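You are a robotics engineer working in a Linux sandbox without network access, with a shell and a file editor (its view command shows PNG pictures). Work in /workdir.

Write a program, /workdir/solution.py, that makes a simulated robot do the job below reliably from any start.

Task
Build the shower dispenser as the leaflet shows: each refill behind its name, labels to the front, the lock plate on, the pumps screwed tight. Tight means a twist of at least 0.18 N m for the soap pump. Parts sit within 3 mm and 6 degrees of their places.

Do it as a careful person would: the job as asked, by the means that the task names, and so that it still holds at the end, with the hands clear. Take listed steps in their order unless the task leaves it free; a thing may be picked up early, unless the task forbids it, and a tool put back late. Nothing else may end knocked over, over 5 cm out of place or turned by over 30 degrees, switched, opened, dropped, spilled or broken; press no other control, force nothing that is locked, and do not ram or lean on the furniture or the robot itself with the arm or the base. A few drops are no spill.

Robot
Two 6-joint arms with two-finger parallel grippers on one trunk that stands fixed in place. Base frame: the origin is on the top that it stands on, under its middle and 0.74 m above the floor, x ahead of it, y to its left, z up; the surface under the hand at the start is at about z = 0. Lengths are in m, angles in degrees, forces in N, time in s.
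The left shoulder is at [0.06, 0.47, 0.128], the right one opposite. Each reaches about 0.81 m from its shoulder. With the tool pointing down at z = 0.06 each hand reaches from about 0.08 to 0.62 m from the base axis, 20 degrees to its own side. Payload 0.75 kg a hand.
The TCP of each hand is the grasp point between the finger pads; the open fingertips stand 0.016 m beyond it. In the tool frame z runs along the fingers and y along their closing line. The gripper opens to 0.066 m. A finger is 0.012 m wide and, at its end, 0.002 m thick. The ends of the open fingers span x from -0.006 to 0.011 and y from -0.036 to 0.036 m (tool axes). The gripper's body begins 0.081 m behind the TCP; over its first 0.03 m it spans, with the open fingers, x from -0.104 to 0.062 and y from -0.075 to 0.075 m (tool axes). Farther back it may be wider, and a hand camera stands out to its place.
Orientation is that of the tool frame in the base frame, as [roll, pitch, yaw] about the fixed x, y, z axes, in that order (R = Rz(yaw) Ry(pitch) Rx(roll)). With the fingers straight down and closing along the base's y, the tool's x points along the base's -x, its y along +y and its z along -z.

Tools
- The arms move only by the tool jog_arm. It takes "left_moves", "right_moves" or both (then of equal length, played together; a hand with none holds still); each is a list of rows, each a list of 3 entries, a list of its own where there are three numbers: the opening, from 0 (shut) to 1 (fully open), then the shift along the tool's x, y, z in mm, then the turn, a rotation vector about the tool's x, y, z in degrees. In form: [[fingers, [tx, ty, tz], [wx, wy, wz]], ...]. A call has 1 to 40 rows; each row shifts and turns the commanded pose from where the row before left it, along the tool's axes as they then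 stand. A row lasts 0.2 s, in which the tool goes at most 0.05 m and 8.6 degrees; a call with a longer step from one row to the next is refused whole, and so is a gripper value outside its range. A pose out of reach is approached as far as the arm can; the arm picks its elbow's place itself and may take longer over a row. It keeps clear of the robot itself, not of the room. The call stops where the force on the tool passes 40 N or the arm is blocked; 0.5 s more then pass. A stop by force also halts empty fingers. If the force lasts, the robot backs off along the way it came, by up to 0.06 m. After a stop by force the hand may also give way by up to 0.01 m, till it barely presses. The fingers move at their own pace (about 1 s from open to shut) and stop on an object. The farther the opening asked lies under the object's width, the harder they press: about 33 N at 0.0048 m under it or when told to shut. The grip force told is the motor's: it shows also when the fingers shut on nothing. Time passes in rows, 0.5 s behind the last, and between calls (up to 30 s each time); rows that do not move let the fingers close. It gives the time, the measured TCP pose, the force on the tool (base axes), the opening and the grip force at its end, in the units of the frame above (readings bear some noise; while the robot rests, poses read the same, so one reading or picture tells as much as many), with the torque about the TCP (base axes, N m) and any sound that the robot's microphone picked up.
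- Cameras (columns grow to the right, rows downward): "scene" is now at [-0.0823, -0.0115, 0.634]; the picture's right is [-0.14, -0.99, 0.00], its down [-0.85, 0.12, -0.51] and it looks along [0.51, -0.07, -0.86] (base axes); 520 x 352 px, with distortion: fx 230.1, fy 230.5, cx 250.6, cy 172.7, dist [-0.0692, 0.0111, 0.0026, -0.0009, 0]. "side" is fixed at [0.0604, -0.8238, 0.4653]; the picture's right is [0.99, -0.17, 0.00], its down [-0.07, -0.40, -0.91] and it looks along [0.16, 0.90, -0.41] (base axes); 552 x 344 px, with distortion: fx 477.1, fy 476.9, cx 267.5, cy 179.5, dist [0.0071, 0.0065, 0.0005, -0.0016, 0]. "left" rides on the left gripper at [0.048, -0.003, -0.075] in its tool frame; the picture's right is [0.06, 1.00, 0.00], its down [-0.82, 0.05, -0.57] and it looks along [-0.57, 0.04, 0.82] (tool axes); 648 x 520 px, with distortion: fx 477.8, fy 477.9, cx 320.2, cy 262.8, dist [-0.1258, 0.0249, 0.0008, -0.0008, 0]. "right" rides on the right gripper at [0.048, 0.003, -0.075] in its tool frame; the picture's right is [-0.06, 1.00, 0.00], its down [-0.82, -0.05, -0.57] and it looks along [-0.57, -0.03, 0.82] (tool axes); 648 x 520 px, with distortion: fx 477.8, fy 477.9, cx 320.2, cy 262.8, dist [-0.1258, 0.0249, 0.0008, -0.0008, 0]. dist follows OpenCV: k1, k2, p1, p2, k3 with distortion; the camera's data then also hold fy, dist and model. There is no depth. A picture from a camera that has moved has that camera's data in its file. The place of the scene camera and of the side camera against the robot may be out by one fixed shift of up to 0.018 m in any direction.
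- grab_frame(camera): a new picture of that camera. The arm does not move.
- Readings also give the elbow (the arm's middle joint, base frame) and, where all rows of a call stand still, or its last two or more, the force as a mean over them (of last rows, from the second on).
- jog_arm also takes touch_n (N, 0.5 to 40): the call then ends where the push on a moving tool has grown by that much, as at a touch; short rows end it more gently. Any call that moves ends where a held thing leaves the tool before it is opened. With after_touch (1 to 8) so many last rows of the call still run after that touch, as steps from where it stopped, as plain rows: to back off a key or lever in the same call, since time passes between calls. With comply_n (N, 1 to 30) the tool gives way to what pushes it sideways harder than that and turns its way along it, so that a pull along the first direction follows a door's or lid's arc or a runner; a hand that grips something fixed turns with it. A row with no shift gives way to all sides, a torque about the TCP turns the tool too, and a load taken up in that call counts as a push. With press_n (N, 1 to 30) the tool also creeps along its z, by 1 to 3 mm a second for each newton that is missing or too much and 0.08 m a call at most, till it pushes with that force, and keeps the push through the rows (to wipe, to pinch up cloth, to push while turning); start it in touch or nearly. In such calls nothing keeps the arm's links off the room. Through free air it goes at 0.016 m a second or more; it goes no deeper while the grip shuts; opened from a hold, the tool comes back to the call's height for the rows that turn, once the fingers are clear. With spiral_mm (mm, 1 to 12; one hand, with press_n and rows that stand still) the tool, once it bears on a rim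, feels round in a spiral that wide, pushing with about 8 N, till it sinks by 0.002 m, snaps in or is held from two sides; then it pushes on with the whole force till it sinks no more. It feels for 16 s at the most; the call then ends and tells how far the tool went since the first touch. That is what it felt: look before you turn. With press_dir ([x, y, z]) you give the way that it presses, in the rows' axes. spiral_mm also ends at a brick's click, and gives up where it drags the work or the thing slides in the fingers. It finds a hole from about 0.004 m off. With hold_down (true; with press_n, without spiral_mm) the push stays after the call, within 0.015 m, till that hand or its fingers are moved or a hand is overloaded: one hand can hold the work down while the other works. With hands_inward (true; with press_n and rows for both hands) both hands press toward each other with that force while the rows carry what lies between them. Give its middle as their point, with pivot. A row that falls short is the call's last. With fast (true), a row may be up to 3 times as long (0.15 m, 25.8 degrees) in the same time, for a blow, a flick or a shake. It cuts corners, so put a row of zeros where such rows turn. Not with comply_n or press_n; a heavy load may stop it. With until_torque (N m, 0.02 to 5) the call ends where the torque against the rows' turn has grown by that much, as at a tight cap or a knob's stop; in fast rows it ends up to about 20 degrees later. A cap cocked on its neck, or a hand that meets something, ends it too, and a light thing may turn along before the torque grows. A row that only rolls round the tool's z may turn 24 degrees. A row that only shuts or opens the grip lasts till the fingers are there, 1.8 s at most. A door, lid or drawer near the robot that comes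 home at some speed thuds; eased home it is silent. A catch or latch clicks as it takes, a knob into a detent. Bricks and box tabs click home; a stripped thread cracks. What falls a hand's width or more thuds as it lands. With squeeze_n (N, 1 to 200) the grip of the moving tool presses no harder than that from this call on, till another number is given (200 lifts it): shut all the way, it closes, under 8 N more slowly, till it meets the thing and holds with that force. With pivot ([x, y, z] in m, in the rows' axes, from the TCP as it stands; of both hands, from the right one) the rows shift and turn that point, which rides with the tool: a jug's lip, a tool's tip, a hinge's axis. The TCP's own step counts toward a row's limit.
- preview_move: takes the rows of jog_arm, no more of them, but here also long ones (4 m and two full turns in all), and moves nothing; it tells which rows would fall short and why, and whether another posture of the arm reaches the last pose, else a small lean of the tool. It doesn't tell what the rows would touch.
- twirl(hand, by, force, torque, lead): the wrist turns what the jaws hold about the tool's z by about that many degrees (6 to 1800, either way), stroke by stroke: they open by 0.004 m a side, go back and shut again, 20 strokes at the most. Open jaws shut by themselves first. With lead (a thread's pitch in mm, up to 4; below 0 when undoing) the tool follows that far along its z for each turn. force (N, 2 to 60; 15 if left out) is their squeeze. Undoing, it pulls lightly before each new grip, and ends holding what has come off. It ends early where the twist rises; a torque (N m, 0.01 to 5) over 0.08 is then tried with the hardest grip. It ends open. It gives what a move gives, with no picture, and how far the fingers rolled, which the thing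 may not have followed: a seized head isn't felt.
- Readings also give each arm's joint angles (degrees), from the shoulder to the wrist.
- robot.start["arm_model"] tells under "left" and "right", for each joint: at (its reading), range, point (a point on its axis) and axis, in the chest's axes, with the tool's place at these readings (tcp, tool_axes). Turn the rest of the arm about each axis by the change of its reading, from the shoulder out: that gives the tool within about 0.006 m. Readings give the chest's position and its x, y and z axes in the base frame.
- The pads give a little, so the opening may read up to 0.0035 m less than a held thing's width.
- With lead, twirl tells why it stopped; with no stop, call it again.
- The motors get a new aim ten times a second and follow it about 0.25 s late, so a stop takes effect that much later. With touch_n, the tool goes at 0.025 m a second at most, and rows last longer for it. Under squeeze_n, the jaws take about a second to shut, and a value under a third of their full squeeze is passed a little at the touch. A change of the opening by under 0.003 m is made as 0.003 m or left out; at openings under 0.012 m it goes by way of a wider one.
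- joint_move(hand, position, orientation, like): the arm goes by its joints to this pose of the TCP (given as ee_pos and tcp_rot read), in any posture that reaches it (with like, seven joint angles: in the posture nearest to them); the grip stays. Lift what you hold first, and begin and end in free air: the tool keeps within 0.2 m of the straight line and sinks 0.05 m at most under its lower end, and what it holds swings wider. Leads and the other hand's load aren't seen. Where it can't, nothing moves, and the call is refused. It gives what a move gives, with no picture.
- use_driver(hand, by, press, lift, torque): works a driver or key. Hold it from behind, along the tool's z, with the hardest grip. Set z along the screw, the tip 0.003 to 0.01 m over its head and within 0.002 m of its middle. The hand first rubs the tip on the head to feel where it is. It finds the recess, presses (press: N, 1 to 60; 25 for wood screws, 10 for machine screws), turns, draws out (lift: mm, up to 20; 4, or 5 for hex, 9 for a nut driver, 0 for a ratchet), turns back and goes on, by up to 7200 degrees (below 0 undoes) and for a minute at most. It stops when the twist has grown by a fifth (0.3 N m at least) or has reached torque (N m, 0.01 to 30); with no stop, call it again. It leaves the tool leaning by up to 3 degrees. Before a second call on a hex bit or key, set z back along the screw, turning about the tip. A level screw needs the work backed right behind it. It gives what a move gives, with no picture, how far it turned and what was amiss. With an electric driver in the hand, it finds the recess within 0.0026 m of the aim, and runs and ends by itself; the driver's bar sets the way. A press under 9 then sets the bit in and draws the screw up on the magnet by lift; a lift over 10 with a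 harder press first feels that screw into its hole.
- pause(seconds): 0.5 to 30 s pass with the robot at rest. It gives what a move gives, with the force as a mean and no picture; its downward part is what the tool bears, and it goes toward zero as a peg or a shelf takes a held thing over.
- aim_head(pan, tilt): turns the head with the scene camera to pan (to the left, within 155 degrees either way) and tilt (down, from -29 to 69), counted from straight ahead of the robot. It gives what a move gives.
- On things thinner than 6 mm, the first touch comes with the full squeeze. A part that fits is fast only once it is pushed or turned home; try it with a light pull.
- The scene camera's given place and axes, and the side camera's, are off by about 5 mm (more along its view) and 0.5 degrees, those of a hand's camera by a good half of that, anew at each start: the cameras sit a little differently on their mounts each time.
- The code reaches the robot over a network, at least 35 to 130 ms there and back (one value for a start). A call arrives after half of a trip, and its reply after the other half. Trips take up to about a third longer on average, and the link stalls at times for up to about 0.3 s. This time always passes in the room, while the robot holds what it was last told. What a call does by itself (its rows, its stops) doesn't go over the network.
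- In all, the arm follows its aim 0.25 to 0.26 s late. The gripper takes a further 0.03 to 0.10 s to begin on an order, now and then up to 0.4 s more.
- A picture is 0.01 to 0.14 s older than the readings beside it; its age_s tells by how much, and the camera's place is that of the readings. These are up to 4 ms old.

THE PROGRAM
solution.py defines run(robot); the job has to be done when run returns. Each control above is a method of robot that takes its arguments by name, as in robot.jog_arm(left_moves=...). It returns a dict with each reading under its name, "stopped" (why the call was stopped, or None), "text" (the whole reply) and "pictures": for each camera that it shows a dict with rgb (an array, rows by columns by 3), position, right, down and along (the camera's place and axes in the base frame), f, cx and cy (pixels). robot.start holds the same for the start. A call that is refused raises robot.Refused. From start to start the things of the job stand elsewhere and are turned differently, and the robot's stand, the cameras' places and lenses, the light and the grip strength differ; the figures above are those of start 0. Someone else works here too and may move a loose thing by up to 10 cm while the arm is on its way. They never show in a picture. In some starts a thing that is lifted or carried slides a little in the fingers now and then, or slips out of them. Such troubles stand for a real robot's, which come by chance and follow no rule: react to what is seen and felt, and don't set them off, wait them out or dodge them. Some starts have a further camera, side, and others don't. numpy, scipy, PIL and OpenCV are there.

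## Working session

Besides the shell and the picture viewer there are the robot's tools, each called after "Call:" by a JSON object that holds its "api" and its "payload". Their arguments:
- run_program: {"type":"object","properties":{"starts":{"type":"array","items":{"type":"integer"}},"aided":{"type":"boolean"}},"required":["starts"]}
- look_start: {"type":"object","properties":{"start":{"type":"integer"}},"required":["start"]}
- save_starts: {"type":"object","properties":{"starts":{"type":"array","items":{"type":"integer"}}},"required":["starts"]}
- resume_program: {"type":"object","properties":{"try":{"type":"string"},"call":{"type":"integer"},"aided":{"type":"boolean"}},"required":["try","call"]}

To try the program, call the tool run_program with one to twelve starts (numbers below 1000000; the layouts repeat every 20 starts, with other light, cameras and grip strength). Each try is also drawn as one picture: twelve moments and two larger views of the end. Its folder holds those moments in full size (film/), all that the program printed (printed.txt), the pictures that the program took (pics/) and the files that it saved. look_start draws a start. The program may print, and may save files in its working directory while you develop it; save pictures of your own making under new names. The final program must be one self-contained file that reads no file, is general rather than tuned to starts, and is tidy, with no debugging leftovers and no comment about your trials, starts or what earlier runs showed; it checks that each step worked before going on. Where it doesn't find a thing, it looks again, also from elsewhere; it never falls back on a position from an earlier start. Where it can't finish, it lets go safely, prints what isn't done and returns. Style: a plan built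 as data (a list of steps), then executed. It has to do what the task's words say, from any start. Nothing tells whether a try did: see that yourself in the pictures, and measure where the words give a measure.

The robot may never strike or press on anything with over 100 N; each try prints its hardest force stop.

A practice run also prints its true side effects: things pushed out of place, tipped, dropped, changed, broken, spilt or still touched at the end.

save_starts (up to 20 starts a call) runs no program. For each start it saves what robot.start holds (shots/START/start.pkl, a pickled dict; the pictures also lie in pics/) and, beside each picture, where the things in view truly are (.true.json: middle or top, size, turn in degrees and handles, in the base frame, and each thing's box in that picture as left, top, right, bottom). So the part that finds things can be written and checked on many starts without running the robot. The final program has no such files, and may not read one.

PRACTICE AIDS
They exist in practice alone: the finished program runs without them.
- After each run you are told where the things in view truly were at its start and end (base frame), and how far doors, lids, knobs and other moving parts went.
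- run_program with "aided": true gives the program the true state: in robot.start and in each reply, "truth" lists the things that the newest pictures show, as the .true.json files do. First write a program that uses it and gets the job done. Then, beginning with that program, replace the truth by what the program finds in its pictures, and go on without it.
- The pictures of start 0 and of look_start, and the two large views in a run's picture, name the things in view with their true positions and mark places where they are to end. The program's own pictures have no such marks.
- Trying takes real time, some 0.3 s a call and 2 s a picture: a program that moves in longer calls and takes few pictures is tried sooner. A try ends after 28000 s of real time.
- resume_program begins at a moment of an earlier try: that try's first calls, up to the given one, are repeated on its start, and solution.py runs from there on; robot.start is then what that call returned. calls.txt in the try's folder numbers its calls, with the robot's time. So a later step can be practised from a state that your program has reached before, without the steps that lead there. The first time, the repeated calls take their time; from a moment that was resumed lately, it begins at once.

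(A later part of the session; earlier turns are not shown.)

```bash
cd /workdir; cat src/i_hands.py src/j_job.py; cat dev/build.py dev/dbg.py dev/spy.py dev/sm.py
```

```text
# ---------------------------------------------------------------- handling

THREAD_TURN, THREAD_PITCH = 728, 0.003
RUN_IN, OVERRUN = 28, 18
START_PRESS = 0.003
TIGHT_TWIST, FIRM_TWIST = 0.18, 0.3
NUDGES = ((0, 0, 0), (0, 0, 0), (1.5, 0, 0), (-1.5, 0, 0), (0, 1.5, 0.5), (0, -1.5, -0.5))
VAGUE = {"bottle": 0.8 * MM, "plate": 0.8 * MM, "pump": 2 * MM}


@dataclass
class Thread:
    """How a pump's spout pointed when it was set on, and how far it has been screwed since."""
    set_at: float
    turn: float = 0
    stalled: bool = False
    tight: bool = False


class Hands:
    """Takes things, sets them into their places and screws the pumps on."""

    def __init__(self, room, arms, eyes):
        self.room, self.arms, self.eyes = room, arms, eyes
        self.threads, self.misfits = {}, []

    def close_on(self, arm, thing, goal, second_look):
        """Brings the open fingers round a thing, to the pose that goal gives, and shuts them."""
        arm.set_grip(WIDTH[thing.kind] + SPARE)
        arm.travel(backed(arm, goal()))
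        self.eyes.look(arm, thing)
        if second_look:
            self.eyes.glance()
            arm.straight(backed(arm, goal(), 0.025))
            arm.settle(backed(arm, goal(), 0.025), tries=2)
            self.eyes.look(arm, thing)
        else:
            arm.settle(backed(arm, goal()), tolerance=3 * MM, tries=2)
        arm.straight(goal())
        arm.settle(goal())
        arm.set_grip(0)
        if abs(arm.opening - WIDTH[thing.kind]) > 0.005:
            thing.lose()
            raise Trouble(f"the fingers didn't close on the {thing.name}")

    @staticmethod
    def jostle(place):
        """What has been pressed on may have slid a little."""
        if place.parent:
            place.parent.root().loosen(spread(1.5, 1.5, 0, 0, 0, 0.5))

    def let_go(self, arm, thing, place):
        arm.set_grip(WIDTH[thing.kind] + SPARE)
        thing.put(place)
        self.jostle(place)
        arm.straight(backed(arm, arm.pose()))
        self.eyes.look(arm, thing)

    def pick(self, arm, thing, grasp):
        self.close_on(arm, thing, lambda: thing.pose() @ grasp, second_look=True)
        lift = max(thing.place.depth + HOVER, 0.03)
        along_pads = log(inv(arm.pose()) @ thing.pose() @ grasp) * (1, 0, 1, 0, 1, 0)
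        thing.put(Place(arm.tool, exp(along_pads) @ inv(grasp), IN_GRIP[thing.kind]))
        arm.straight(raised(arm.pose(), lift))
        arm.joints.loosen(np.full(6, 0.1 * DEG))
        self.eyes.look(arm, thing)

    @staticmethod
    def lower(arm, thing, target, depth):
        """Lowers a held thing toward its target, steering it, till it sinks no more."""
        seat, foot = target @ inv(thing.local), thing.local[:3, 3]
        height, trim, stuck = -arm.miss(seat, foot)[2], np.zeros(3), 0
        while stuck < (1 if height < 0.003 else 4) and height > -0.006:
            free = height > depth + 0.006
            step = 0.004 if height > depth - 0.006 else 0.015 if 0.025 < height < depth - 0.015 else 0.008
            arm.straight(pose(trim) @ raised(seat, height - step - 0.002 * stuck), step=0.004, free=free)
            miss = arm.miss(seat, foot)
            if not free:
                trim = np.clip(trim + 0.6 * miss * (1, 1, 0), -0.004, 0.004)
            stuck = stuck + 1 if height + miss[2] < 0.001 else 0
            height = -miss[2]

    def set_down(self, arm, thing, place):
        subjects = [thing] + [place.parent] * (place.parent is not None)

        def hover():
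            return raised(place.pose(), place.depth + HOVER) @ inv(thing.local)

        arm.travel(hover())
        thing.loosen(IN_GRIP[thing.kind] / 3)
        self.eyes.look(arm, *subjects)
        self.eyes.glance()
        for x, y, turn in NUDGES:
            if joint_room(arm, [hover(), place.pose() @ inv(thing.local)]) < 0:
                break
            if self.room.vagueness(place, thing) > VAGUE[thing.kind]:
                self.eyes.peek(arm, place.parent.root())
                arm.travel(hover())
            arm.settle(hover(), thing.local[:3, 3])
            self.eyes.look(arm, *subjects)
            self.lower(arm, thing, place.pose() @ exp(spread(x, y, 0, 0, 0, turn)), place.depth)
            thing.loosen(IN_GRIP[thing.kind] / 3)
            self.eyes.look(arm, *subjects)
            if thing.pose()[2, 3] < place.pose()[2, 3] + 0.005:
                return self.let_go(arm, thing, place)
            arm.straight(hover())
            self.jostle(place)
        self.misfits.append(thing)
        raise Trouble(f"the {thing.name} doesn't go in")

    def best_move(self, thing, places):
        """The move that brings a thing to one of the places, or nearer to that."""
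        stuck = self.misfits.count(thing) >= 2
        direct = None if stuck else plan_move(self.arms, thing, places)
        if direct and (direct[0] < 3 or thing.held()):
            return direct
        relay = plan_move(self.arms, thing, places, self.room.stops(thing))
        return relay if relay and not (direct and direct[0] < relay[0] + 0.7) else direct

    def bring(self, things, places):
        """Brings the handiest of the things to one of the places, or to a stop on the way."""
        if any(arm.load() for arm in self.arms):
            held = next(arm.load() for arm in self.arms if arm.load())
            if held not in things:
                return self.put_aside()
            things = [held]
        moves = [(*move, thing) for thing in things if thing.place and not self.room.pinned(thing)
                 for move in [self.best_move(thing, places)] if move]
        if not moves:
            self.put_aside()
            raise Trouble("no grasp leads there")
        _, arm, grasp, place, thing = cheapest(moves)[0]
        if not arm.load():
            self.pick(arm, thing, grasp)
        self.set_down(arm, thing, place)
        self.misfits = []

    def put_aside(self):
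        """Sets down on a free spot whatever is held."""
        for arm in self.arms:
            thing = arm.load()
            move = thing and plan_move([arm], thing, [], self.room.stops(thing))
            if move:
                self.set_down(arm, thing, move[3])

    def screwed(self, bottle):
        """The degrees by which the pump on a bottle has been turned since it was set on."""
        spout = heading(self.room.pump_on(bottle).local)
        thread = self.threads.setdefault(bottle, Thread(spout))
        return thread.turn + wrap(thread.set_at - spout - thread.turn * DEG) / DEG

    @staticmethod
    def twist(arm):
        """The torque against a clockwise turn about the pads."""
        force, torque = (np.array(arm.reply[arm.side + key]) for key in ("_ft_force", "_ft_torque"))
        return (torque - np.cross(arm.pose()[:3, :3] @ PAD, force))[2]

    @staticmethod
    def helix(start, turn, step):
        """The degrees and the tool's pose at each step of a clockwise stroke."""
        return [(angle, raised(about(apply(start, PAD), -Z * angle * DEG) @ start, -THREAD_PITCH * angle / 360))
                for angle in np.linspace(0, turn, int(turn / step) + 2)[1:]]

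    def tighten(self, arm, turn, least):
        """Turns in small steps, past the least degrees only till the twist is firm.

        Gives by how much the twist has varied and whether it has become firm.
        """
        twists = []
        for angle, T in self.helix(arm.joints.pose(), turn, 2.5):
            arm.go([T], free=False)
            twists.append(self.twist(arm))
            if angle > least and twists[-1] - min(np.median(twists[:5]), 0.2) > FIRM_TWIST:
                return max(np.ptp(twists), FIRM_TWIST), True
        return np.ptp(twists), False

    def screw(self, bottle):
        """One stroke on a bottle's pump: a long one, or near the thread's end a slow one that tightens."""
        pump, before = self.room.pump_on(bottle), self.screwed(bottle)
        thread, left = self.threads[bottle], THREAD_TURN - before
        last = left < RUN_IN + 15 or thread.stalled
        ahead = 0 if thread.stalled else left if left > -8 else 70
        wanted = max(ahead + OVERRUN, 25) if last else left - RUN_IN
        stroke = plan_stroke(self.arms, pump, wanted, OVERRUN + 10 if last else 0)
        if stroke is None:
            raise Trouble("the pump can't be reached")
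        arm, grasp, turn = stroke
        self.close_on(arm, pump, lambda: upright_at(pump) @ grasp, second_look=False)
        start, rise, firm = arm.joints.pose(), 0, False
        if last:
            rise, firm = self.tighten(arm, turn, 15 if thread.stalled else left - 5)
        else:
            pressed = raised(start, -START_PRESS if before < 30 else 0)
            arm.go([pressed] + [T for _, T in self.helix(pressed, turn, STROKE_STEP)], free=False, until_torque=0.3)
        rolled = (15 - heading(arm.joints.pose() @ inv(start)) / DEG) % 360 - 15
        followed = np.clip(ahead, rolled - OVERRUN, rolled) if last else rolled
        thread.turn = before + followed
        sunk = min(thread.turn, THREAD_TURN) / 360 * THREAD_PITCH
        local = pose((LOOSE_PUMP - sunk) * Z) @ turned(Z * (heading(pump.local) - followed * DEG))
        self.let_go(arm, pump, Place(bottle, local, spread(1, 1, 2, 1.5, 1.5, 10), pump.place.depth))
        gained = self.screwed(bottle) - before
        thread.stalled = firm or gained < min(20, turn / 2)
        thread.tight = (firm and abs(gained - left) < 8) or (rise > TIGHT_TWIST and rolled - gained > 7)

    def recover(self):
        """Gets both hands clear after a mishap."""
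        for arm in self.arms:
            if not arm.parked:
                if arm.load():
                    arm.straight(overhead(arm.side, arm.pose(), arm.pose()[2, 3] + 0.03))
                else:
                    if arm.grip == 0 and arm.opening > 0.004:
                        arm.set_grip(arm.opening + SPARE)
                    arm.straight(backed(arm, arm.pose(), 0.04))
                arm.park()


# ---------------------------------------------------------------- the plan

MOST_ACTIONS, MOST_TROUBLES = 36, 8


@dataclass
class Step:
    """A step is taken again and again until its check holds."""
    name: str
    action: object
    check: object
    arguments: tuple = ()


class Job:
    """The actions and checks of which the plan is made."""

    def __init__(self, robot):
        self.room = Room()
        self.arms = [Arm(robot, self.room, side) for side in SHOULDER]
        self.arms[0].other, self.arms[1].other = reversed(self.arms)
        self.eyes = Eyes(robot, self.room, self.arms)
        self.hands = Hands(self.room, self.arms, self.eyes)
        self.mounted, self.reviewed = set(), set()

    def see_fingers(self, arm):
        arm.open_wide()
        if self.eyes.see_fingers(arm):
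            self.mounted.add(arm)
        else:
            self.eyes.inspect(arm, self.room.holder)

    def fingers_seen(self, arm):
        return arm in self.mounted

    def look_over(self, arm, thing, _count):
        self.eyes.inspect(arm, thing)

    def looked_over(self, arm, thing, count):
        return self.eyes.close_looks[arm].count(thing) >= count

    def read_names(self):
        signs = self.eyes.signs
        unread = [(turn, x) for turn, names in signs.items() for x in (0, -PITCH, PITCH)
                  if x not in names and len(set(names.values())) == len(names)]
        if not unread:
            signs.update((turn, {}) for turn in list(signs))
        if not any(self.eyes.inspect_field(self.room.holder, pose(x * MM * X) @ turned(Z * turn), SIGN)
                   for turn, x in unread):
            raise Trouble("the names can't be read")

    def names_read(self):
        """A blank side reads alike all along; on the front, two names tell the third."""
        for turn, names in self.eyes.signs.items():
            if self.room.front is None and len(set(names.values())) == len(names) >= 2:
                rest_x = [x for x in POCKETS if x not in names]
                self.room.front = turn
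                self.room.pocket_of = dict.fromkeys(REFILLS, sum(rest_x)) | {name: x for x, name in names.items()}
        return self.room.front is not None

    def read_label(self, bottle):
        faces = [face for face in range(4) if face not in self.room.ink[bottle]]
        if not faces:
            self.room.ink[bottle].clear()
        elif not any(self.eyes.inspect_field(bottle, turned(Z * face * np.pi / 2), LABEL) for face in faces):
            self.hands.bring([bottle], self.room.stops(bottle)[8:40])

    def label_read(self, bottle):
        return bottle.place is not None and self.room.label_turn(bottle) is not None

    def fit_refill(self, bottle):
        if not self.label_read(bottle):
            return self.read_label(bottle)
        self.hands.bring([bottle], [self.room.own_pocket(bottle)])

    def refill_fitted(self, bottle):
        return self.label_read(bottle) and sits_in(bottle, self.room.own_pocket(bottle))

    def review_label(self, bottle):
        if not self.refill_fitted(bottle):
            return self.fit_refill(bottle)
        face = round((self.room.front - heading(bottle.local)) / (np.pi / 2)) % 4
        if np.median(self.room.ink[bottle].get(face, [0])) < INKED:
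            self.eyes.inspect_field(bottle, turned(Z * face * np.pi / 2), LABEL)
        self.reviewed.add(bottle)

    def label_reviewed(self, bottle):
        return bottle in self.reviewed and self.refill_fitted(bottle)

    def fit_plate(self):
        self.hands.bring([self.room.plate], [self.room.plate_seat(turn) for turn in (0, np.pi)])

    def plate_fitted(self):
        return any(sits_in(self.room.plate, self.room.plate_seat(turn)) for turn in (0, np.pi))

    def set_pump(self, bottle):
        """Sets a pump on, if possible so that its spout will point to the front when it is tight."""
        room = self.room
        loose = [pump for pump in room.pumps if pump.parent not in room.bottles]
        self.hands.threads.pop(bottle, None)
        self.hands.bring(loose, [room.neck(bottle, (THREAD_TURN + turn) * DEG, cost=5 * bool(turn))
                                 for turn in range(0, 360, 60)])

    def pump_set(self, bottle):
        return self.room.pump_on(bottle) is not None

    def screw_pump(self, bottle):
        (self.hands.screw if self.pump_set(bottle) else self.set_pump)(bottle)

    def pump_tight(self, bottle):
        return self.pump_set(bottle) and bottle in self.hands.threads and self.hands.threads[bottle].tight

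    def park(self):
        self.hands.put_aside()
        for arm in self.arms:
            arm.park()

    def parked(self):
        return all(arm.parked and not arm.load() for arm in self.arms)

    def survey_plan(self):
        room, (left, right) = self.room, self.arms
        return [
            Step("see the right fingers", self.see_fingers, self.fingers_seen, (right,)),
            Step("see the left fingers", self.see_fingers, self.fingers_seen, (left,)),
            Step("look over the pumps", self.look_over, self.looked_over, (right, room.stand, 2)),
            Step("look over the holder", self.look_over, self.looked_over, (right, room.holder, 2)),
            Step("look over the holder", self.look_over, self.looked_over, (left, room.holder, 2)),
            Step("read the names", self.read_names, self.names_read),
            *(Step(f"find the {bottle.name} label", self.read_label, self.label_read, (bottle,))
              for bottle in room.bottles),
        ]

    def assembly_plan(self):
        """The leaflet's steps; of like parts, the one that has to be reached over the others goes first."""
        room = self.room
        bottles = sorted(room.bottles, key=lambda bottle: room.pocket(room.pocket_of[bottle.name], 0).pose()[1, 3])
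        steps = [Step(f"put the {bottle.name} behind its name", self.fit_refill, self.refill_fitted, (bottle,))
                 for bottle in bottles]
        steps += [Step(f"see the {bottle.name} label in front", self.review_label, self.label_reviewed, (bottle,))
                  for bottle in bottles]
        steps += [Step("put the lock plate on", self.fit_plate, self.plate_fitted)]
        for bottle in reversed(bottles):
            steps += [Step(f"set a pump on the {bottle.name}", self.set_pump, self.pump_set, (bottle,)),
                      Step(f"screw the {bottle.name} pump tight", self.screw_pump, self.pump_tight, (bottle,))]
        return steps

    def take(self, step):
        """Takes a step till it is done; False if it can't be."""
        troubles = 0
        for _ in range(MOST_ACTIONS):
            try:
                self.eyes.locate()
                if step.check(*step.arguments):
                    return True
                step.action(*step.arguments)
            except Trouble as trouble:
                print(f"{step.name}: {trouble}")
                with contextlib.suppress(Trouble):
                    self.hands.recover()
                troubles += 1
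                if troubles == MOST_TROUBLES:
                    break
        return step.check(*step.arguments)


def sits_in(thing, place):
    distance, angle = apart(thing.pose(), place.pose())
    return thing.parent is place.parent and distance < 4 * MM and angle < 5 * DEG


def run(robot):
    job = Job(robot)
    plan = job.survey_plan()
    if all(map(job.take, plan)):
        plan = job.assembly_plan()
        all(map(job.take, plan))
    job.take(Step("clear the hands", job.park, job.parked))
    undone = [step.name for step in plan if not step.check(*step.arguments)]
    print("Not done: " + "; ".join(undone) if undone else "The dispenser is built.")
import sys,glob
def source(extra=()):
    return ''.join(open(f).read() for f in sorted(glob.glob('/workdir/src/[a-z]_*.py'))).rstrip()+'\n'+''.join('\n\n'+open(f).read() for f in extra)
if __name__=='__main__':
    open('/workdir/dev/lib.py','w').write(source())
    if len(sys.argv)>1: open('/workdir/solution.py','w').write(source([f'/workdir/dev/{n}.py' for n in sys.argv[1:] if n!='final']))
import pickle,time,traceback
np.set_printoptions(precision=2,suppress=True,linewidth=200)
OFF={'dispenser holder':(0,0,.07),'shampoo refill':(0,0,.06),'conditioner refill':(0,0,.06),'body wash refill':(0,0,.06),'lock plate':(0,0,.003),'soap pump':(0,-.0065,.058),'pump stand':(0,0,.037)}
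def tpose(t):
    R=rot(Z*DEG*t['yaw']); return pose(np.array(t['centre'])-R@OFF[t['name']],R)
def md(d): return np.r_[d[:3]/MM,d[3:]/DEG]
class Logged:
    def __init__(s,robot): s.r=robot; s.start=robot.start; s.Refused=robot.Refused; s.log=[('start',{},robot.start)]; s.truth=robot.start.get('truth')
    def __getattr__(s,name):
        def f(**k):
            o=getattr(s.r,name)(**k); s.log.append((name,k,o))
            if name=='grab_frame' and 'truth' in o: s.truth=o['truth']
            if o.get('stopped'): print('  #',len(s.log)-1,name,'STOP',o['stopped'])
            for l in o.get('text','').split('\n'):
                if 'sound' in l.lower() or 'heard' in l.lower(): print('  #',len(s.log)-1,l)
            return o
        return f
    def save(s,pics=True):
        for n,k,o in s.log:
            for p in o.get('pictures',{}).values(): p['rgb']=np.asarray(p['rgb'],np.uint8) if pics and 'rgb' in p else None
        pickle.dump(s.log,open('log.pkl','wb'))
def draw(view,world,scale=1.5):
    im=(255*view.light[...,::-1]**(.6/2.2)).astype(np.uint8)
    im=cv2.resize(im,None,fx=scale,fy=scale,interpolation=cv2.INTER_CUBIC)
    for t in world.things():
        if not len(t.shape.table): continue
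        e=view.outline(t.shape,world.relation(t,view.camera)[0],world.screens(view,t))
        for u in e['pixels']: cv2.circle(im,tuple(np.round(((u+.5)*scale-.5)*8).astype(int)),8,(0,0,255),-1,cv2.LINE_AA,3)
    return im
import builtins
_F=open('spy.txt','w')
def print(*a,**k): builtins.print(*a,file=_F,flush=True)
NAMES={'holder':'dispenser holder','plate':'lock plate','pump':'soap pump','stand':'pump stand'}
def _err(th):
    n=NAMES.get(th.kind,th.name+' refill'); ts=[t for t in (_R.truth or []) if t['name']==n]
    if not ts: return ''
    c=apply(th.pose(),OFF[n]); t=min(ts,key=lambda t:np.linalg.norm(c-t['centre'])); per=90 if th.kind=='bottle' else 360 if th.kind=='pump' else 180
    return '{%.1f %.1f %.1f %.1f t%.0f/%d}'%(*((c-t['centre'])/MM),(heading(th.pose())/DEG-t['yaw']+per/2)%per-per/2,angle_between(th.pose()[:3,2],Z)/DEG,t['tilt'])
def _n(): return '#%d'%(len(_R.log)-1)
def spy(cls,name,after=None,before=None):
    f=getattr(cls,name); static=isinstance(cls.__dict__[name],staticmethod)
    def g(*a,**k):
        if before: before(*a,**k)
        o=f(*a,**k)
        if after: after(o,*a,**k)
        return o
    setattr(cls,name,staticmethod(g) if static else g)
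def _track(o,s,view,doubted=()):
    print(_n(),'  see',' '.join('%s%s %.2f%s'%('*'*(t in doubted),t.name[:5],v,_err(t) if t in doubted else '') for t,v in o.items()))
    cv2.imwrite('v%03d.jpg'%(len(_R.log)-1),draw(view,s.room,1))
spy(Eyes,'track',_track)
spy(Eyes,'detect',lambda o,s,v,t:print(_n(),'  detect',t.name,'%.2f'%o[0],o[1] and (o[1].parent and o[1].parent.name,o[1].pose()[:3,3]/MM)))
spy(Job,'take',lambda o,s,st:o or print('FAILED',st.name),lambda s,st:print(_n(),'t=%.0f cpu=%.0f'%(max(o.get('time_s',0) for _,_,o in _R.log[-9:]),time.process_time()),'STEP',st.name))
spy(Job,'assembly_plan',None,lambda s:print(' signs',s.eyes.signs,'ink',{b.name:{f:np.round(v,2).tolist() for f,v in i.items()} for b,i in s.room.ink.items()},'offsets',[a.joints.offsets/DEG for a in s.arms]))
spy(Hands,'pick',lambda o,s,a,t,g:print(_n(),'  picked',a.opening,'in hand',md(log(g@t.local))),lambda s,a,t,g:print(_n(),' pick',t.name,a.side,'tilt %.0f'%(angle_between(g[:3,2],-Z)/DEG)))
spy(Hands,'set_down',lambda o,s,a,t,p:print(_n(),'  set',md(log(inv(p.pose())@t.pose()))),lambda s,a,t,p:print(_n(),' set_down',t.name,'on',p.parent and p.parent.name,p.pose()[:3,3]/MM))
spy(Hands,'lower',lambda o,a,t,T,d:print(_n(),'  lowered',md(log(inv(T)@t.pose())),a.reply[a.side+'_ft_force']),lambda a,t,T,d:print(_n(),'  lower from',md(log(inv(T)@t.pose()))))
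spy(Eyes,'peek',None,lambda s,a,b:print(_n(),'  peek'))
spy(World,'vagueness',lambda o,*a:print(_n(),'  vague %.2f'%(o/MM)))
spy(Hands,'twist',lambda o,a:_TW.append(round(float(o),2)))
_TW=[]
def _screw(o,s,b):
    print(_n(),'  stroke',[a.side for a in s.arms if not a.parked],'now %.0f'%s.screwed(b),'guess %.0f'%s.threads[b].turn,'z %.1f'%(s.room.pump_on(b).local[2,3]/MM),'tight',s.threads[b].tight,_TW); _TW.clear()
spy(Hands,'screw',_screw)
_run=run
def run(robot):
    global _R
    _R=Logged(robot)
    try: _run(_R)
    except Exception: traceback.print_exc(file=_F); builtins.print('CRASH')
    finally:
        _R.save(False); print('END calls',len(_R.log),'cpu %.0f'%time.process_time()); _F.close(); builtins.print(*open('spy.txt').read().split('\n')[-3:])
# compact summary of spy logs: python dev/sm.py 019 [v]
import sys,glob,re
for d in sorted(glob.glob('/workdir/runs/'+sys.argv[1]+'*')):
    print('==',d.split('/')[-1]); out=[]; low=[]
    for l in open(d+'/spy.txt'):
        l=l.rstrip(); n=l.split()[0] if l.strip() else ''
        if '  see' in l:
            for m in re.finditer(r'\*(\S+) +(-?\d\.\d\d)',l):
                if float(m[2])<.47: low.append(f'{n}{m[1]}{m[2]}')
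        elif 'STEP' in l:
            if len(sys.argv)>2 and not 'see the' in l: out.append('\n'+n+' '+l.split('STEP')[1].strip()[:24]+':')
        elif ' pick ' in l: w=l.split(); out.append(f'{"" if len(sys.argv)>2 else chr(10)+n+" "}{w[2][:4]}-{w[-3][0]}{w[-1]}')
        elif ' set_down ' in l: out.append('>'+l.split(' on ')[1][:4])
        elif ' lowered ' in l: out.append('%.0f'%float(l.split('[')[1].split()[2]))
        elif ' stroke ' in l:
            m=re.search(r"\['(.).*now (\S+) guess (\S+).*tight (\S+) (\[.*\])",l); t=eval(m[5])
            out.append(f'{m[1]}{m[2]}'+(f'({min(t):.2f}..{t[-1]:.2f},max{max(t):.2f})' if t else '')+'T'*(m[4]=='True'))
        elif ' vague ' in l: out.append('v'+l.split()[-1][:3])
        elif l.endswith('peek'): out.append('P')
        elif 'detect' in l:
            if int(n[1:])>12: out.append('D:'+l.split('detect')[1].split('(')[0].strip())
        elif any(k in l for k in ('picked','lower from','  set [',' signs')): pass
        else: out.append('!'+l.strip()[:110]+'!')
    print(' '.join(out)); print('low:',' '.join(low))
```

```bash
cd /workdir; python dev/build.py dbg spy; ls runs | tail -5
```

```text
018_start2
019_start1
019_start15
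019_start2
019_start3
```

Call:
{"api": "run_program", "payload": {"starts": [4,7,8,10,11,12], "aided": true}}

```text
start 4: the program ran to its end; ended at 1097 s after 752 calls; force stops 0; side effects: none; picture: runs/020_start4/film.png
truly, at the start (base frame, m): dispenser holder middle [0.379, -0.006, 0.07], turned -104.0 degrees; shampoo refill middle [0.45, 0.247, 0.06], turned -105.0 degrees; conditioner refill middle [0.432, 0.339, 0.06], turned -106.0 degrees; body wash refill middle [0.242, 0.259, 0.06], turned 20.0 degrees; lock plate middle [0.194, 0.021, 0.019], turned -97.0 degrees; soap pump middle [0.246, -0.251, 0.07], turned -14.0 degrees; soap pump middle [0.309, -0.266, 0.07], turned -14.0 degrees; soap pump middle [0.373, -0.282, 0.07], turned -14.0 degrees; pump stand middle [0.311, -0.259, 0.037], turned -104.0 degrees; plate rest middle [0.194, 0.021, 0.008], turned -97.0 degrees; leaflet middle [0.613, 0.157, 0.133], turned -86.0 degrees
truly, at the end (base frame, m): dispenser holder middle [0.379, -0.006, 0.07], turned -104.0 degrees; shampoo refill middle [0.399, 0.072, 0.074], turned -106.0 degrees; conditioner refill middle [0.379, -0.006, 0.074], turned -103.0 degrees; body wash refill middle [0.359, -0.083, 0.074], turned -105.0 degrees; lock plate middle [0.379, -0.006, 0.117], turned -104.0 degrees; soap pump middle [0.372, -0.004, 0.104], turned -101.0 degrees; soap pump middle [0.352, -0.082, 0.104], turned -104.0 degrees; soap pump middle [0.392, 0.074, 0.104], turned -104.0 degrees; pump stand middle [0.309, -0.26, 0.037], turned -104.0 degrees; leaflet middle [0.613, 0.157, 0.133], turned -86.0 degrees
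The dispenser is built. END calls 753 cpu 128

start 7: the program ran to its end; ended at 920 s after 628 calls; force stops 0; side effects: none; picture: runs/020_start7/film.png
truly, at the start (base frame, m): dispenser holder middle [0.363, 0.008, 0.07], turned 103.0 degrees; shampoo refill middle [0.468, 0.231, 0.06], turned 163.0 degrees; conditioner refill middle [0.355, 0.342, 0.06], turned -75.0 degrees; body wash refill middle [0.236, 0.242, 0.06], turned -117.0 degrees; lock plate middle [0.23, -0.005, 0.019], turned -85.0 degrees; soap pump middle [0.299, -0.301, 0.07], turned 0.0 degrees; soap pump middle [0.363, -0.301, 0.07], turned 0.0 degrees; soap pump middle [0.43, -0.302, 0.07], turned 0.0 degrees; pump stand middle [0.364, -0.293, 0.037], turned -90.0 degrees; plate rest middle [0.23, -0.005, 0.008], turned -85.0 degrees; leaflet middle [0.625, -0.045, 0.133], turned -88.0 degrees
truly, at the end (base frame, m): dispenser holder middle [0.363, 0.008, 0.07], turned 103.0 degrees; shampoo refill middle [0.381, -0.07, 0.074], turned 101.0 degrees; conditioner refill middle [0.363, 0.007, 0.074], turned 102.0 degrees; body wash refill middle [0.345, 0.086, 0.074], turned 102.0 degrees; lock plate middle [0.363, 0.008, 0.117], turned -77.0 degrees; soap pump middle [0.352, 0.087, 0.104], turned 106.0 degrees; soap pump middle [0.388, -0.069, 0.104], turned 103.0 degrees; soap pump middle [0.37, 0.009, 0.104], turned 104.0 degrees; pump stand middle [0.363, -0.295, 0.037], turned -90.0 degrees
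The dispenser is built. END calls 629 cpu 83

start 8: the program ran to its end; ended at 897 s after 571 calls; force stops 0; side effects: none; picture: runs/020_start8/film.png
truly, at the start (base frame, m): dispenser holder middle [0.374, 0.03, 0.07], turned -95.0 degrees; shampoo refill middle [0.382, 0.249, 0.06], turned -89.0 degrees; conditioner refill middle [0.386, 0.406, 0.06], turned -32.0 degrees; body wash refill middle [0.296, 0.297, 0.06], turned 154.0 degrees; lock plate middle [0.215, 0.103, 0.019], turned -76.0 degrees; soap pump middle [0.323, -0.236, 0.07], turned -3.0 degrees; soap pump middle [0.387, -0.239, 0.07], turned -3.0 degrees; soap pump middle [0.453, -0.243, 0.07], turned -3.0 degrees; pump stand middle [0.388, -0.231, 0.037], turned -93.0 degrees; plate rest middle [0.215, 0.103, 0.008], turned -76.0 degrees; leaflet middle [0.599, 0.159, 0.133], turned -80.0 degrees
truly, at the end (base frame, m): dispenser holder middle [0.374, 0.03, 0.07], turned -95.0 degrees; shampoo refill middle [0.381, 0.11, 0.074], turned -96.0 degrees; conditioner refill middle [0.374, 0.03, 0.074], turned -96.0 degrees; body wash refill middle [0.367, -0.05, 0.074], turned -97.0 degrees; lock plate middle [0.374, 0.029, 0.117], turned 85.0 degrees; soap pump middle [0.36, -0.049, 0.104], turned -96.0 degrees; soap pump middle [0.367, 0.032, 0.104], turned -111.0 degrees; soap pump middle [0.374, 0.11, 0.104], turned -94.0 degrees; pump stand middle [0.387, -0.232, 0.037], turned -93.0 degrees; leaflet middle [0.599, 0.159, 0.133], turned -80.0 degrees; plate rest middle [0.215, 0.103, 0.008], turned -76.0 degrees
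The dispenser is built. END calls 572 cpu 82

start 10: the program ran to its end; ended at 910 s after 594 calls; force stops 2, the hardest at 45 N; side effects: none; picture: runs/020_start10/film.png
truly, at the start (base frame, m): dispenser holder middle [0.327, -0.021, 0.07], turned -109.0 degrees; shampoo refill middle [0.368, 0.225, 0.06], turned -108.0 degrees; conditioner refill middle [0.233, 0.294, 0.06], turned 41.0 degrees; body wash refill middle [0.287, 0.192, 0.06], turned -88.0 degrees; lock plate middle [0.158, -0.001, 0.019], turned -84.0 degrees; soap pump middle [0.267, -0.307, 0.07], turned 27.0 degrees; soap pump middle [0.324, -0.278, 0.07], turned 27.0 degrees; soap pump middle [0.383, -0.248, 0.07], turned 27.0 degrees; pump stand middle [0.321, -0.27, 0.037], turned -63.0 degrees; plate rest middle [0.158, -0.001, 0.008], turned -84.0 degrees; leaflet middle [0.591, -0.025, 0.133], turned -83.0 degrees
truly, at the end (base frame, m): dispenser holder middle [0.327, -0.021, 0.07], turned -109.0 degrees; shampoo refill middle [0.354, 0.054, 0.074], turned -111.0 degrees; conditioner refill middle [0.327, -0.021, 0.074], turned -111.0 degrees; body wash refill middle [0.301, -0.097, 0.074], turned -111.0 degrees; lock plate middle [0.327, -0.022, 0.117], turned 71.0 degrees; soap pump middle [0.322, -0.017, 0.104], turned -125.0 degrees; soap pump middle [0.294, -0.095, 0.104], turned -106.0 degrees; soap pump middle [0.352, 0.061, 0.104], turned -167.0 degrees; pump stand middle [0.32, -0.27, 0.037], turned -63.0 degrees
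The dispenser is built. END calls 595 cpu 93

start 11: the program ran to its end; ended at 948 s after 600 calls; force stops 0; side effects: none; picture: runs/020_start11/film.png
truly, at the start (base frame, m): dispenser holder middle [0.358, -0.05, 0.07], turned -90.0 degrees; shampoo refill middle [0.396, 0.265, 0.06], turned 11.0 degrees; conditioner refill middle [0.439, 0.371, 0.06], turned 145.0 degrees; body wash refill middle [0.232, 0.204, 0.06], turned -62.0 degrees; lock plate middle [0.211, -0.011, 0.019], turned -71.0 degrees; soap pump middle [0.282, -0.34, 0.07], turned 16.0 degrees; soap pump middle [0.344, -0.322, 0.07], turned 16.0 degrees; soap pump middle [0.407, -0.304, 0.07], turned 16.0 degrees; pump stand middle [0.342, -0.314, 0.037], turned -74.0 degrees; plate rest middle [0.211, -0.011, 0.008], turned -71.0 degrees; leaflet middle [0.61, 0.01, 0.133], turned -79.0 degrees
truly, at the end (base frame, m): dispenser holder middle [0.358, -0.05, 0.07], turned -90.0 degrees; shampoo refill middle [0.358, 0.03, 0.074], turned -92.0 degrees; conditioner refill middle [0.358, -0.05, 0.074], turned -92.0 degrees; body wash refill middle [0.358, -0.13, 0.074], turned -92.0 degrees; lock plate middle [0.358, -0.05, 0.117], turned 90.0 degrees; soap pump middle [0.351, -0.05, 0.104], turned -89.0 degrees; soap pump middle [0.351, -0.13, 0.104], turned -91.0 degrees; soap pump middle [0.351, 0.03, 0.104], turned -90.0 degrees; pump stand middle [0.342, -0.315, 0.037], turned -74.0 degrees
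The dispenser is built. END calls 601 cpu 101

start 12: the program ran to its end; ended at 865 s after 571 calls; force stops 0; side effects: none; picture: runs/020_start12/film.png
truly, at the start (base frame, m): dispenser holder middle [0.365, -0.058, 0.07], turned -94.0 degrees; shampoo refill middle [0.356, 0.206, 0.06], turned 34.0 degrees; conditioner refill middle [0.3, 0.33, 0.06], turned -115.0 degrees; body wash refill middle [0.267, 0.224, 0.06], turned 98.0 degrees; lock plate middle [0.188, -0.039, 0.019], turned -66.0 degrees; soap pump middle [0.274, -0.298, 0.07], turned -8.0 degrees; soap pump middle [0.337, -0.307, 0.07], turned -8.0 degrees; soap pump middle [0.403, -0.316, 0.07], turned -8.0 degrees; pump stand middle [0.339, -0.299, 0.037], turned -98.0 degrees; plate rest middle [0.188, -0.039, 0.008], turned -66.0 degrees; leaflet middle [0.646, -0.022, 0.133], turned -87.0 degrees
truly, at the end (base frame, m): dispenser holder middle [0.365, -0.058, 0.07], turned -94.0 degrees; shampoo refill middle [0.37, 0.022, 0.074], turned -95.0 degrees; conditioner refill middle [0.365, -0.058, 0.074], turned -95.0 degrees; body wash refill middle [0.36, -0.138, 0.074], turned -95.0 degrees; lock plate middle [0.365, -0.059, 0.117], turned -94.0 degrees; soap pump middle [0.353, -0.138, 0.104], turned -94.0 degrees; soap pump middle [0.359, -0.056, 0.104], turned -109.0 degrees; soap pump middle [0.364, 0.024, 0.104], turned -109.0 degrees; pump stand middle [0.337, -0.3, 0.037], turned -98.0 degrees
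The dispenser is built. END calls 572 cpu 81
```

```bash
cd /workdir; python dev/sm.py 020
```

```text
== 020_start10

#36 body-l30 >hold v0.8 P -1 
#75 cond-l10 >hold v1.6 P -1 
#107 sham-l0 >hold v1.3 P -0 
#151 lock-l10 >hold v1.3 P 2 
#198 pump-r50 >sham v1.5 1 l247 l579 l700 l746(0.05..0.11,max0.16) l786(0.09..0.49,max0.49) l787(0.15..0.15,max0.53)T 
#352 pump-r10 !# 361 jog_arm STOP stopped in row 2 (right hand): the force on the tool passed its limit at 44 N (the readings! !set a pump on the conditioner: stopped in row 2 (right hand): the force on the tool passed its limit at 44 N (! 
#365 pump-r10 !# 370 jog_arm STOP stopped in row 2 (right hand): the force on the tool passed its limit at 45 N (the readings! !set a pump on the conditioner: stopped in row 2 (right hand): the force on the tool passed its limit at 45 N (! 
#374 pump-r10 >cond v0.6 1 r307 r637 r698 r743(0.09..0.44,max0.44) r744(0.18..0.18,max0.51)T 
#490 pump-r0 >body v1.6 -1 r308 r630 r699 r729(0.09..0.47,max0.47)T !The dispenser is built.! !END calls 595 cpu 93!
low: 
== 020_start11

#39 body-r50 !put the body wash behind its name: no clear way was found! 
#41 body-r50 !put the body wash behind its name: no clear way was found! 
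#43 body-r50 >hold v0.9 P 1 
#92 cond-l20 >hold v0.9 P -1 
#133 sham-l0 >hold v0.4 0 
#167 lock-r0 >hold v1.2 P !# 191 jog_arm STOP stopped in row 6 (right hand): the held thing left the tool; the commanded pose is now the ! !put the lock plate on: the lock plate slipped out of the fingers! D:lock plate 0.72 
#196 lock-r20 >hold v1.3 P 4 
#236 pump-r30 >sham !set a pump on the shampoo: no clear way was found! >sham v2.7 P !set a pump on the shampoo: the holder is not where it was! D:holder 0.74 >sham !set a pump on the shampoo: the pump doesn't go in! >pump v2.1 P -1 
#295 pump-r30 >sham v1.3 1 l262 l584 l700 l728(0.11..0.46,max0.46)T 
#395 pump-r10 >cond v2.2 P -0 r313 r643 r700 r729(0.07..0.54,max0.54)T 
#502 pump-r0 >body v0.6 -1 r322 r645 r699 r729(0.08..0.49,max0.49)T !The dispenser is built.! !END calls 601 cpu 101!
low: #259holde0.18
== 020_start12

#37 body-l40 >hold v0.7 1 
#68 cond-l20 >hold v0.5 -0 
#106 sham-l10 >hold v0.8 P 0 
#150 lock-r0 >hold v1.3 P 1 
#194 pump-r30 >sham v2.7 P 1 l256 l588 l699 l743(0.08..0.48,max0.48) l744(0.18..0.23,max0.51)T 
#334 pump-r10 >cond v1.6 -1 r323 r642 r698 r744(0.09..0.49,max0.49) r744(0.27..0.27,max0.54)T 
#465 pump-r0 >body v0.6 -1 r330 r652 r700 r729(0.11..0.52,max0.52)T !The dispenser is built.! !END calls 572 cpu 81!
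low: 
== 020_start4

#35 body-l30 >hold v0.6 1 
#69 cond-l10 >hold v0.4 1 
#111 sham-l0 >hold v1.3 P -0 
#151 lock-l20 >hold v1.3 P 2 
#189 pump-r0 >pump v0.5 -1 
#224 pump-r0 >pump v0.7 -1 
#257 pump-r0 >pump v0.8 -0 
#288 pump-r0 >pump v0.5 -0 
#320 pump-r0 >pump v0.6 -1 
#350 pump-r0 >pump v0.7 -1 
#382 pump-r60 >sham v1.7 1 l241 l563 l699 l729(0.09..0.44,max0.44)T 
#504 pump-r30 >cond v1.2 0 r154 l303 l468 l624 l699 l724(0.14..0.54,max0.54)T 
#648 pump-r10 >body v1.1 -2 r316 r646 r699 r729(0.07..0.46,max0.46)T !The dispenser is built.! !END calls 753 cpu 128!
low: 
== 020_start7

#36 sham-l20 >hold v1.1 P -1 
#78 cond-l10 >hold v1.0 P 0 
#120 body-l0 >hold v0.6 0 
#156 lock-l10 >hold v0.9 P 3 
#198 pump-r30 >body !set a pump on the body wash: no clear way was found! >pump v0.9 58 v1.9 58 v1.9 58 v1.9 58 v1.9 57 v1.9 57 !set a pump on the body wash: the pump doesn't go in! >body v1.2 -1 l268 l588 l700 l729(0.11..0.56,max0.56)T 
#403 pump-r20 >cond v1.1 -1 !# 457 jog_arm STOP stopped in row 6 (left hand): the torque grew by the amount asked; the commanded pose is no! l25 l271 l593 l700 l729(0.10..0.53,max0.53)T 
#520 pump-r10 >sham v2.1 P 1 r322 r644 r701 r726(0.07..0.44,max0.44)T !The dispenser is built.! !END calls 629 cpu 83!
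low: 
== 020_start8

#39 body-l20 >hold v0.7 0 
#74 cond-l0 >hold v0.4 1 
#107 sham-l0 >hold v1.2 P 0 
#155 lock-l10 >hold v1.2 P 3 
#198 pump-r60 >sham v1.7 2 l255 l586 l699 l728(0.07..0.42,max0.42)T 
#314 pump-r30 >cond !set a pump on the conditioner: no clear way was found! >cond v1.2 7 v2.0 P 0 l262 l593 l699 l743(0.09..0.51,max0.51) l745(0.27..0.27,max0.61)T 
#471 pump-r10 >body v0.6 0 r323 r653 r699 r731(0.09..0.55,max0.55)T !The dispenser is built.! !END calls 572 cpu 82!
low: 
```

View /workdir/runs/020_start10/film.png

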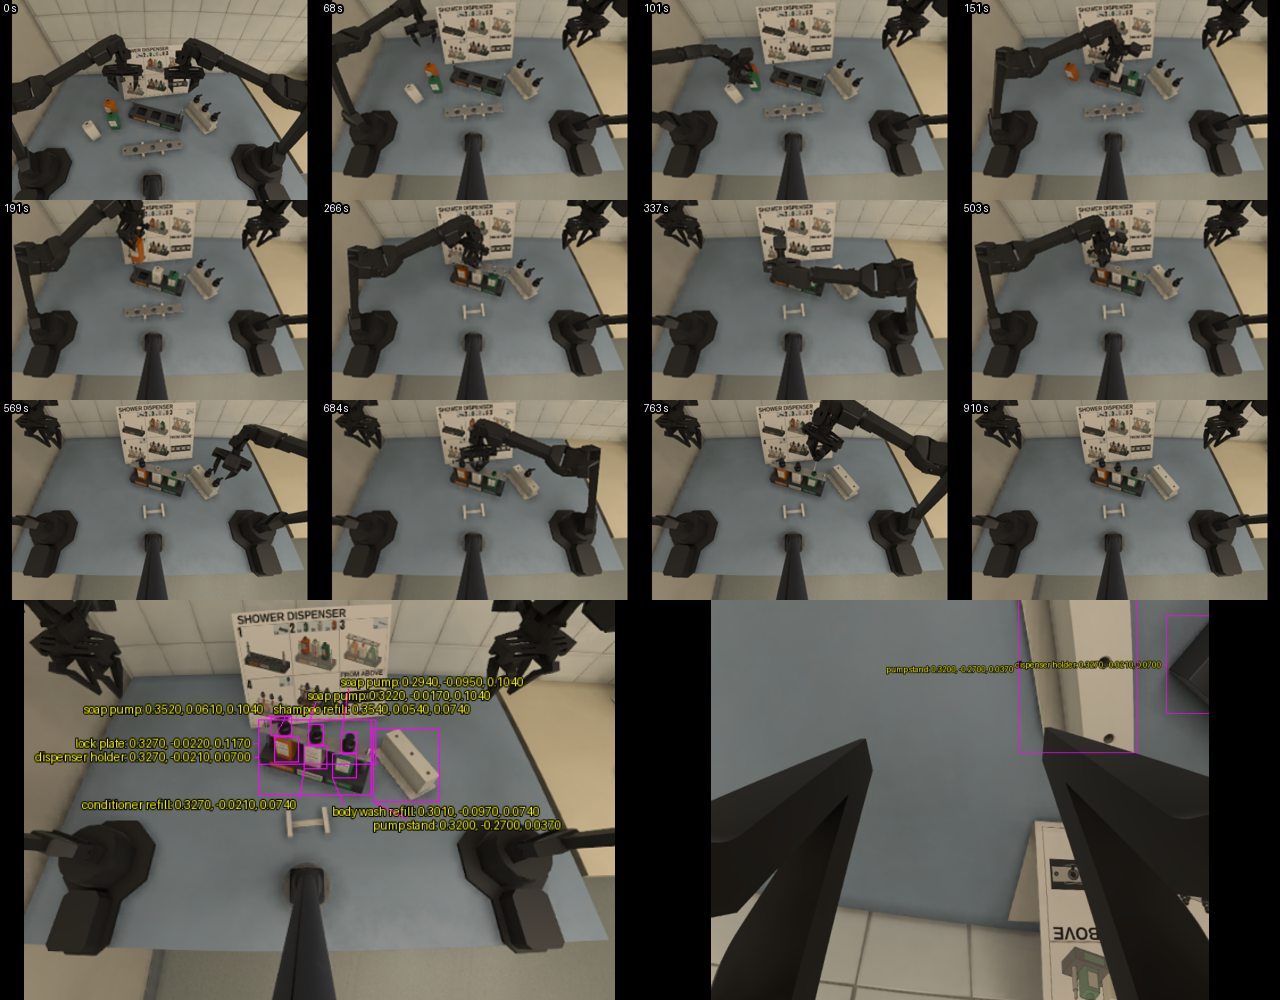

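```bash
cd /workdir; cat dev/tr.py dev/replay.py; python dev/tr.py runs/020_start10 352 376; grep -n "STOP" runs/020_start10/spy.txt | cut -c1-600
```

```text
# trace of tool readings: python dev/tr.py 019_start3 from to
exec(open('/workdir/dev/replay.py').read())
L=pickle.load(open(glob.glob('/workdir/runs/'+sys.argv[1])[0]+'/log.pkl','rb'))
for i in range(int(sys.argv[2]),int(sys.argv[3])+1):
    n,k,o=L[i]
    if n=='jog_arm':
        s='left' if 'left_moves' in k else 'right'; T=tool_reading(o,s); rows=k[s+'_moves']
        c=np.eye(4)
        for r in rows: c=c@exp(np.r_[np.array(r[1])*MM,np.array(r[2])*DEG])
        print(i,s[0],len(rows),'cmd',(T[:3,:3]@c[:3,3]/MM).round(1),'pad',(apply(T,PAD)/MM).round(1),o[s+'_tcp_rot'],'F',o[s+'_ft_force'],'op',o[s+'_opening'],(o['stopped'] or '')[:40])
    elif n=='grab_frame':
        print(i,k['camera'],[(t['name'][:5],t['centre'],t['yaw'],t['tilt']) for t in o.get('truth',[]) if any(x in t['name'] for x in sys.argv[4:])])
# offline replay of a run: load(dir) gives the log with pictures; Replay(log, stop) is a robot
import sys,glob,os,pickle; sys.path.insert(0,'/workdir/dev')
from lib import *
exec(open('/workdir/dev/dbg.py').read())
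class Stop(BaseException): pass
class Pic(dict):
    def __getitem__(s,k):
        return cv2.imread(dict.__getitem__(s,'file'))[...,::-1].copy() if k=='rgb' else dict.__getitem__(s,k)
def load(d):
    d=glob.glob('/workdir/runs/'+d)[0]
    L=pickle.load(open(d+'/log.pkl','rb'))
    fs=sorted(glob.glob(d+'/pics/*.png'),key=lambda f:int(os.path.basename(f).split('_')[0]))
    fs=[f for f in fs if not os.path.basename(f).startswith('000')]
    for c in L[0][2]['pictures']: L[0][2]['pictures'][c]=Pic(L[0][2]['pictures'][c],file=f'{d}/pics/000_{c}.png')
    i=0
    for n,k,o in L:
        if n=='grab_frame':
            assert k['camera'] in os.path.basename(fs[i]),(fs[i],k)
            o['pictures'][k['camera']]=Pic(o['pictures'][k['camera']],file=fs[i]); i+=1
    return L
class Replay:
    class Refused(Exception): pass
    def __init__(s,L,stop=1e9): s.L=L; s.start=L[0][2]; s.i=0; s.stop=stop
    def __getattr__(s,name):
        def f(**k):
            s.i+=1
            if s.i>s.stop or s.i>=len(s.L) or s.L[s.i][0]!=name or k.get('camera')!=s.L[s.i][1].get('camera'):
                print('replay ends at',s.i,name); raise Stop
            return s.L[s.i][2]
        return f
def upto(L,stop):
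    jobs=[]; init=Job.__init__
    def hook(s,r): init(s,r); jobs.append(s)
    Job.__init__=hook
    try: run(Replay(L,stop))
    except Stop: pass
    finally: Job.__init__=init
    return jobs[0]
142:  # 361 jog_arm STOP stopped in row 2 (right hand): the force on the tool passed its limit at 44 N (the readings are from after the stop); the commanded pose is now the measured one
146:  # 370 jog_arm STOP stopped in row 2 (right hand): the force on the tool passed its limit at 45 N (the readings are from after the stop); the commanded pose is now the measured oneTraceback (most recent call last):
  File "/workdir/dev/tr.py", line 3, in <module>
    L=pickle.load(open(glob.glob('/workdir/runs/'+sys.argv[1])[0]+'/log.pkl','rb'))
                       ~~~~~~~~~~~~~~~~~~~~~~~~~~~~~~~~~~~~~~~^^^
IndexError: list index out of range
```

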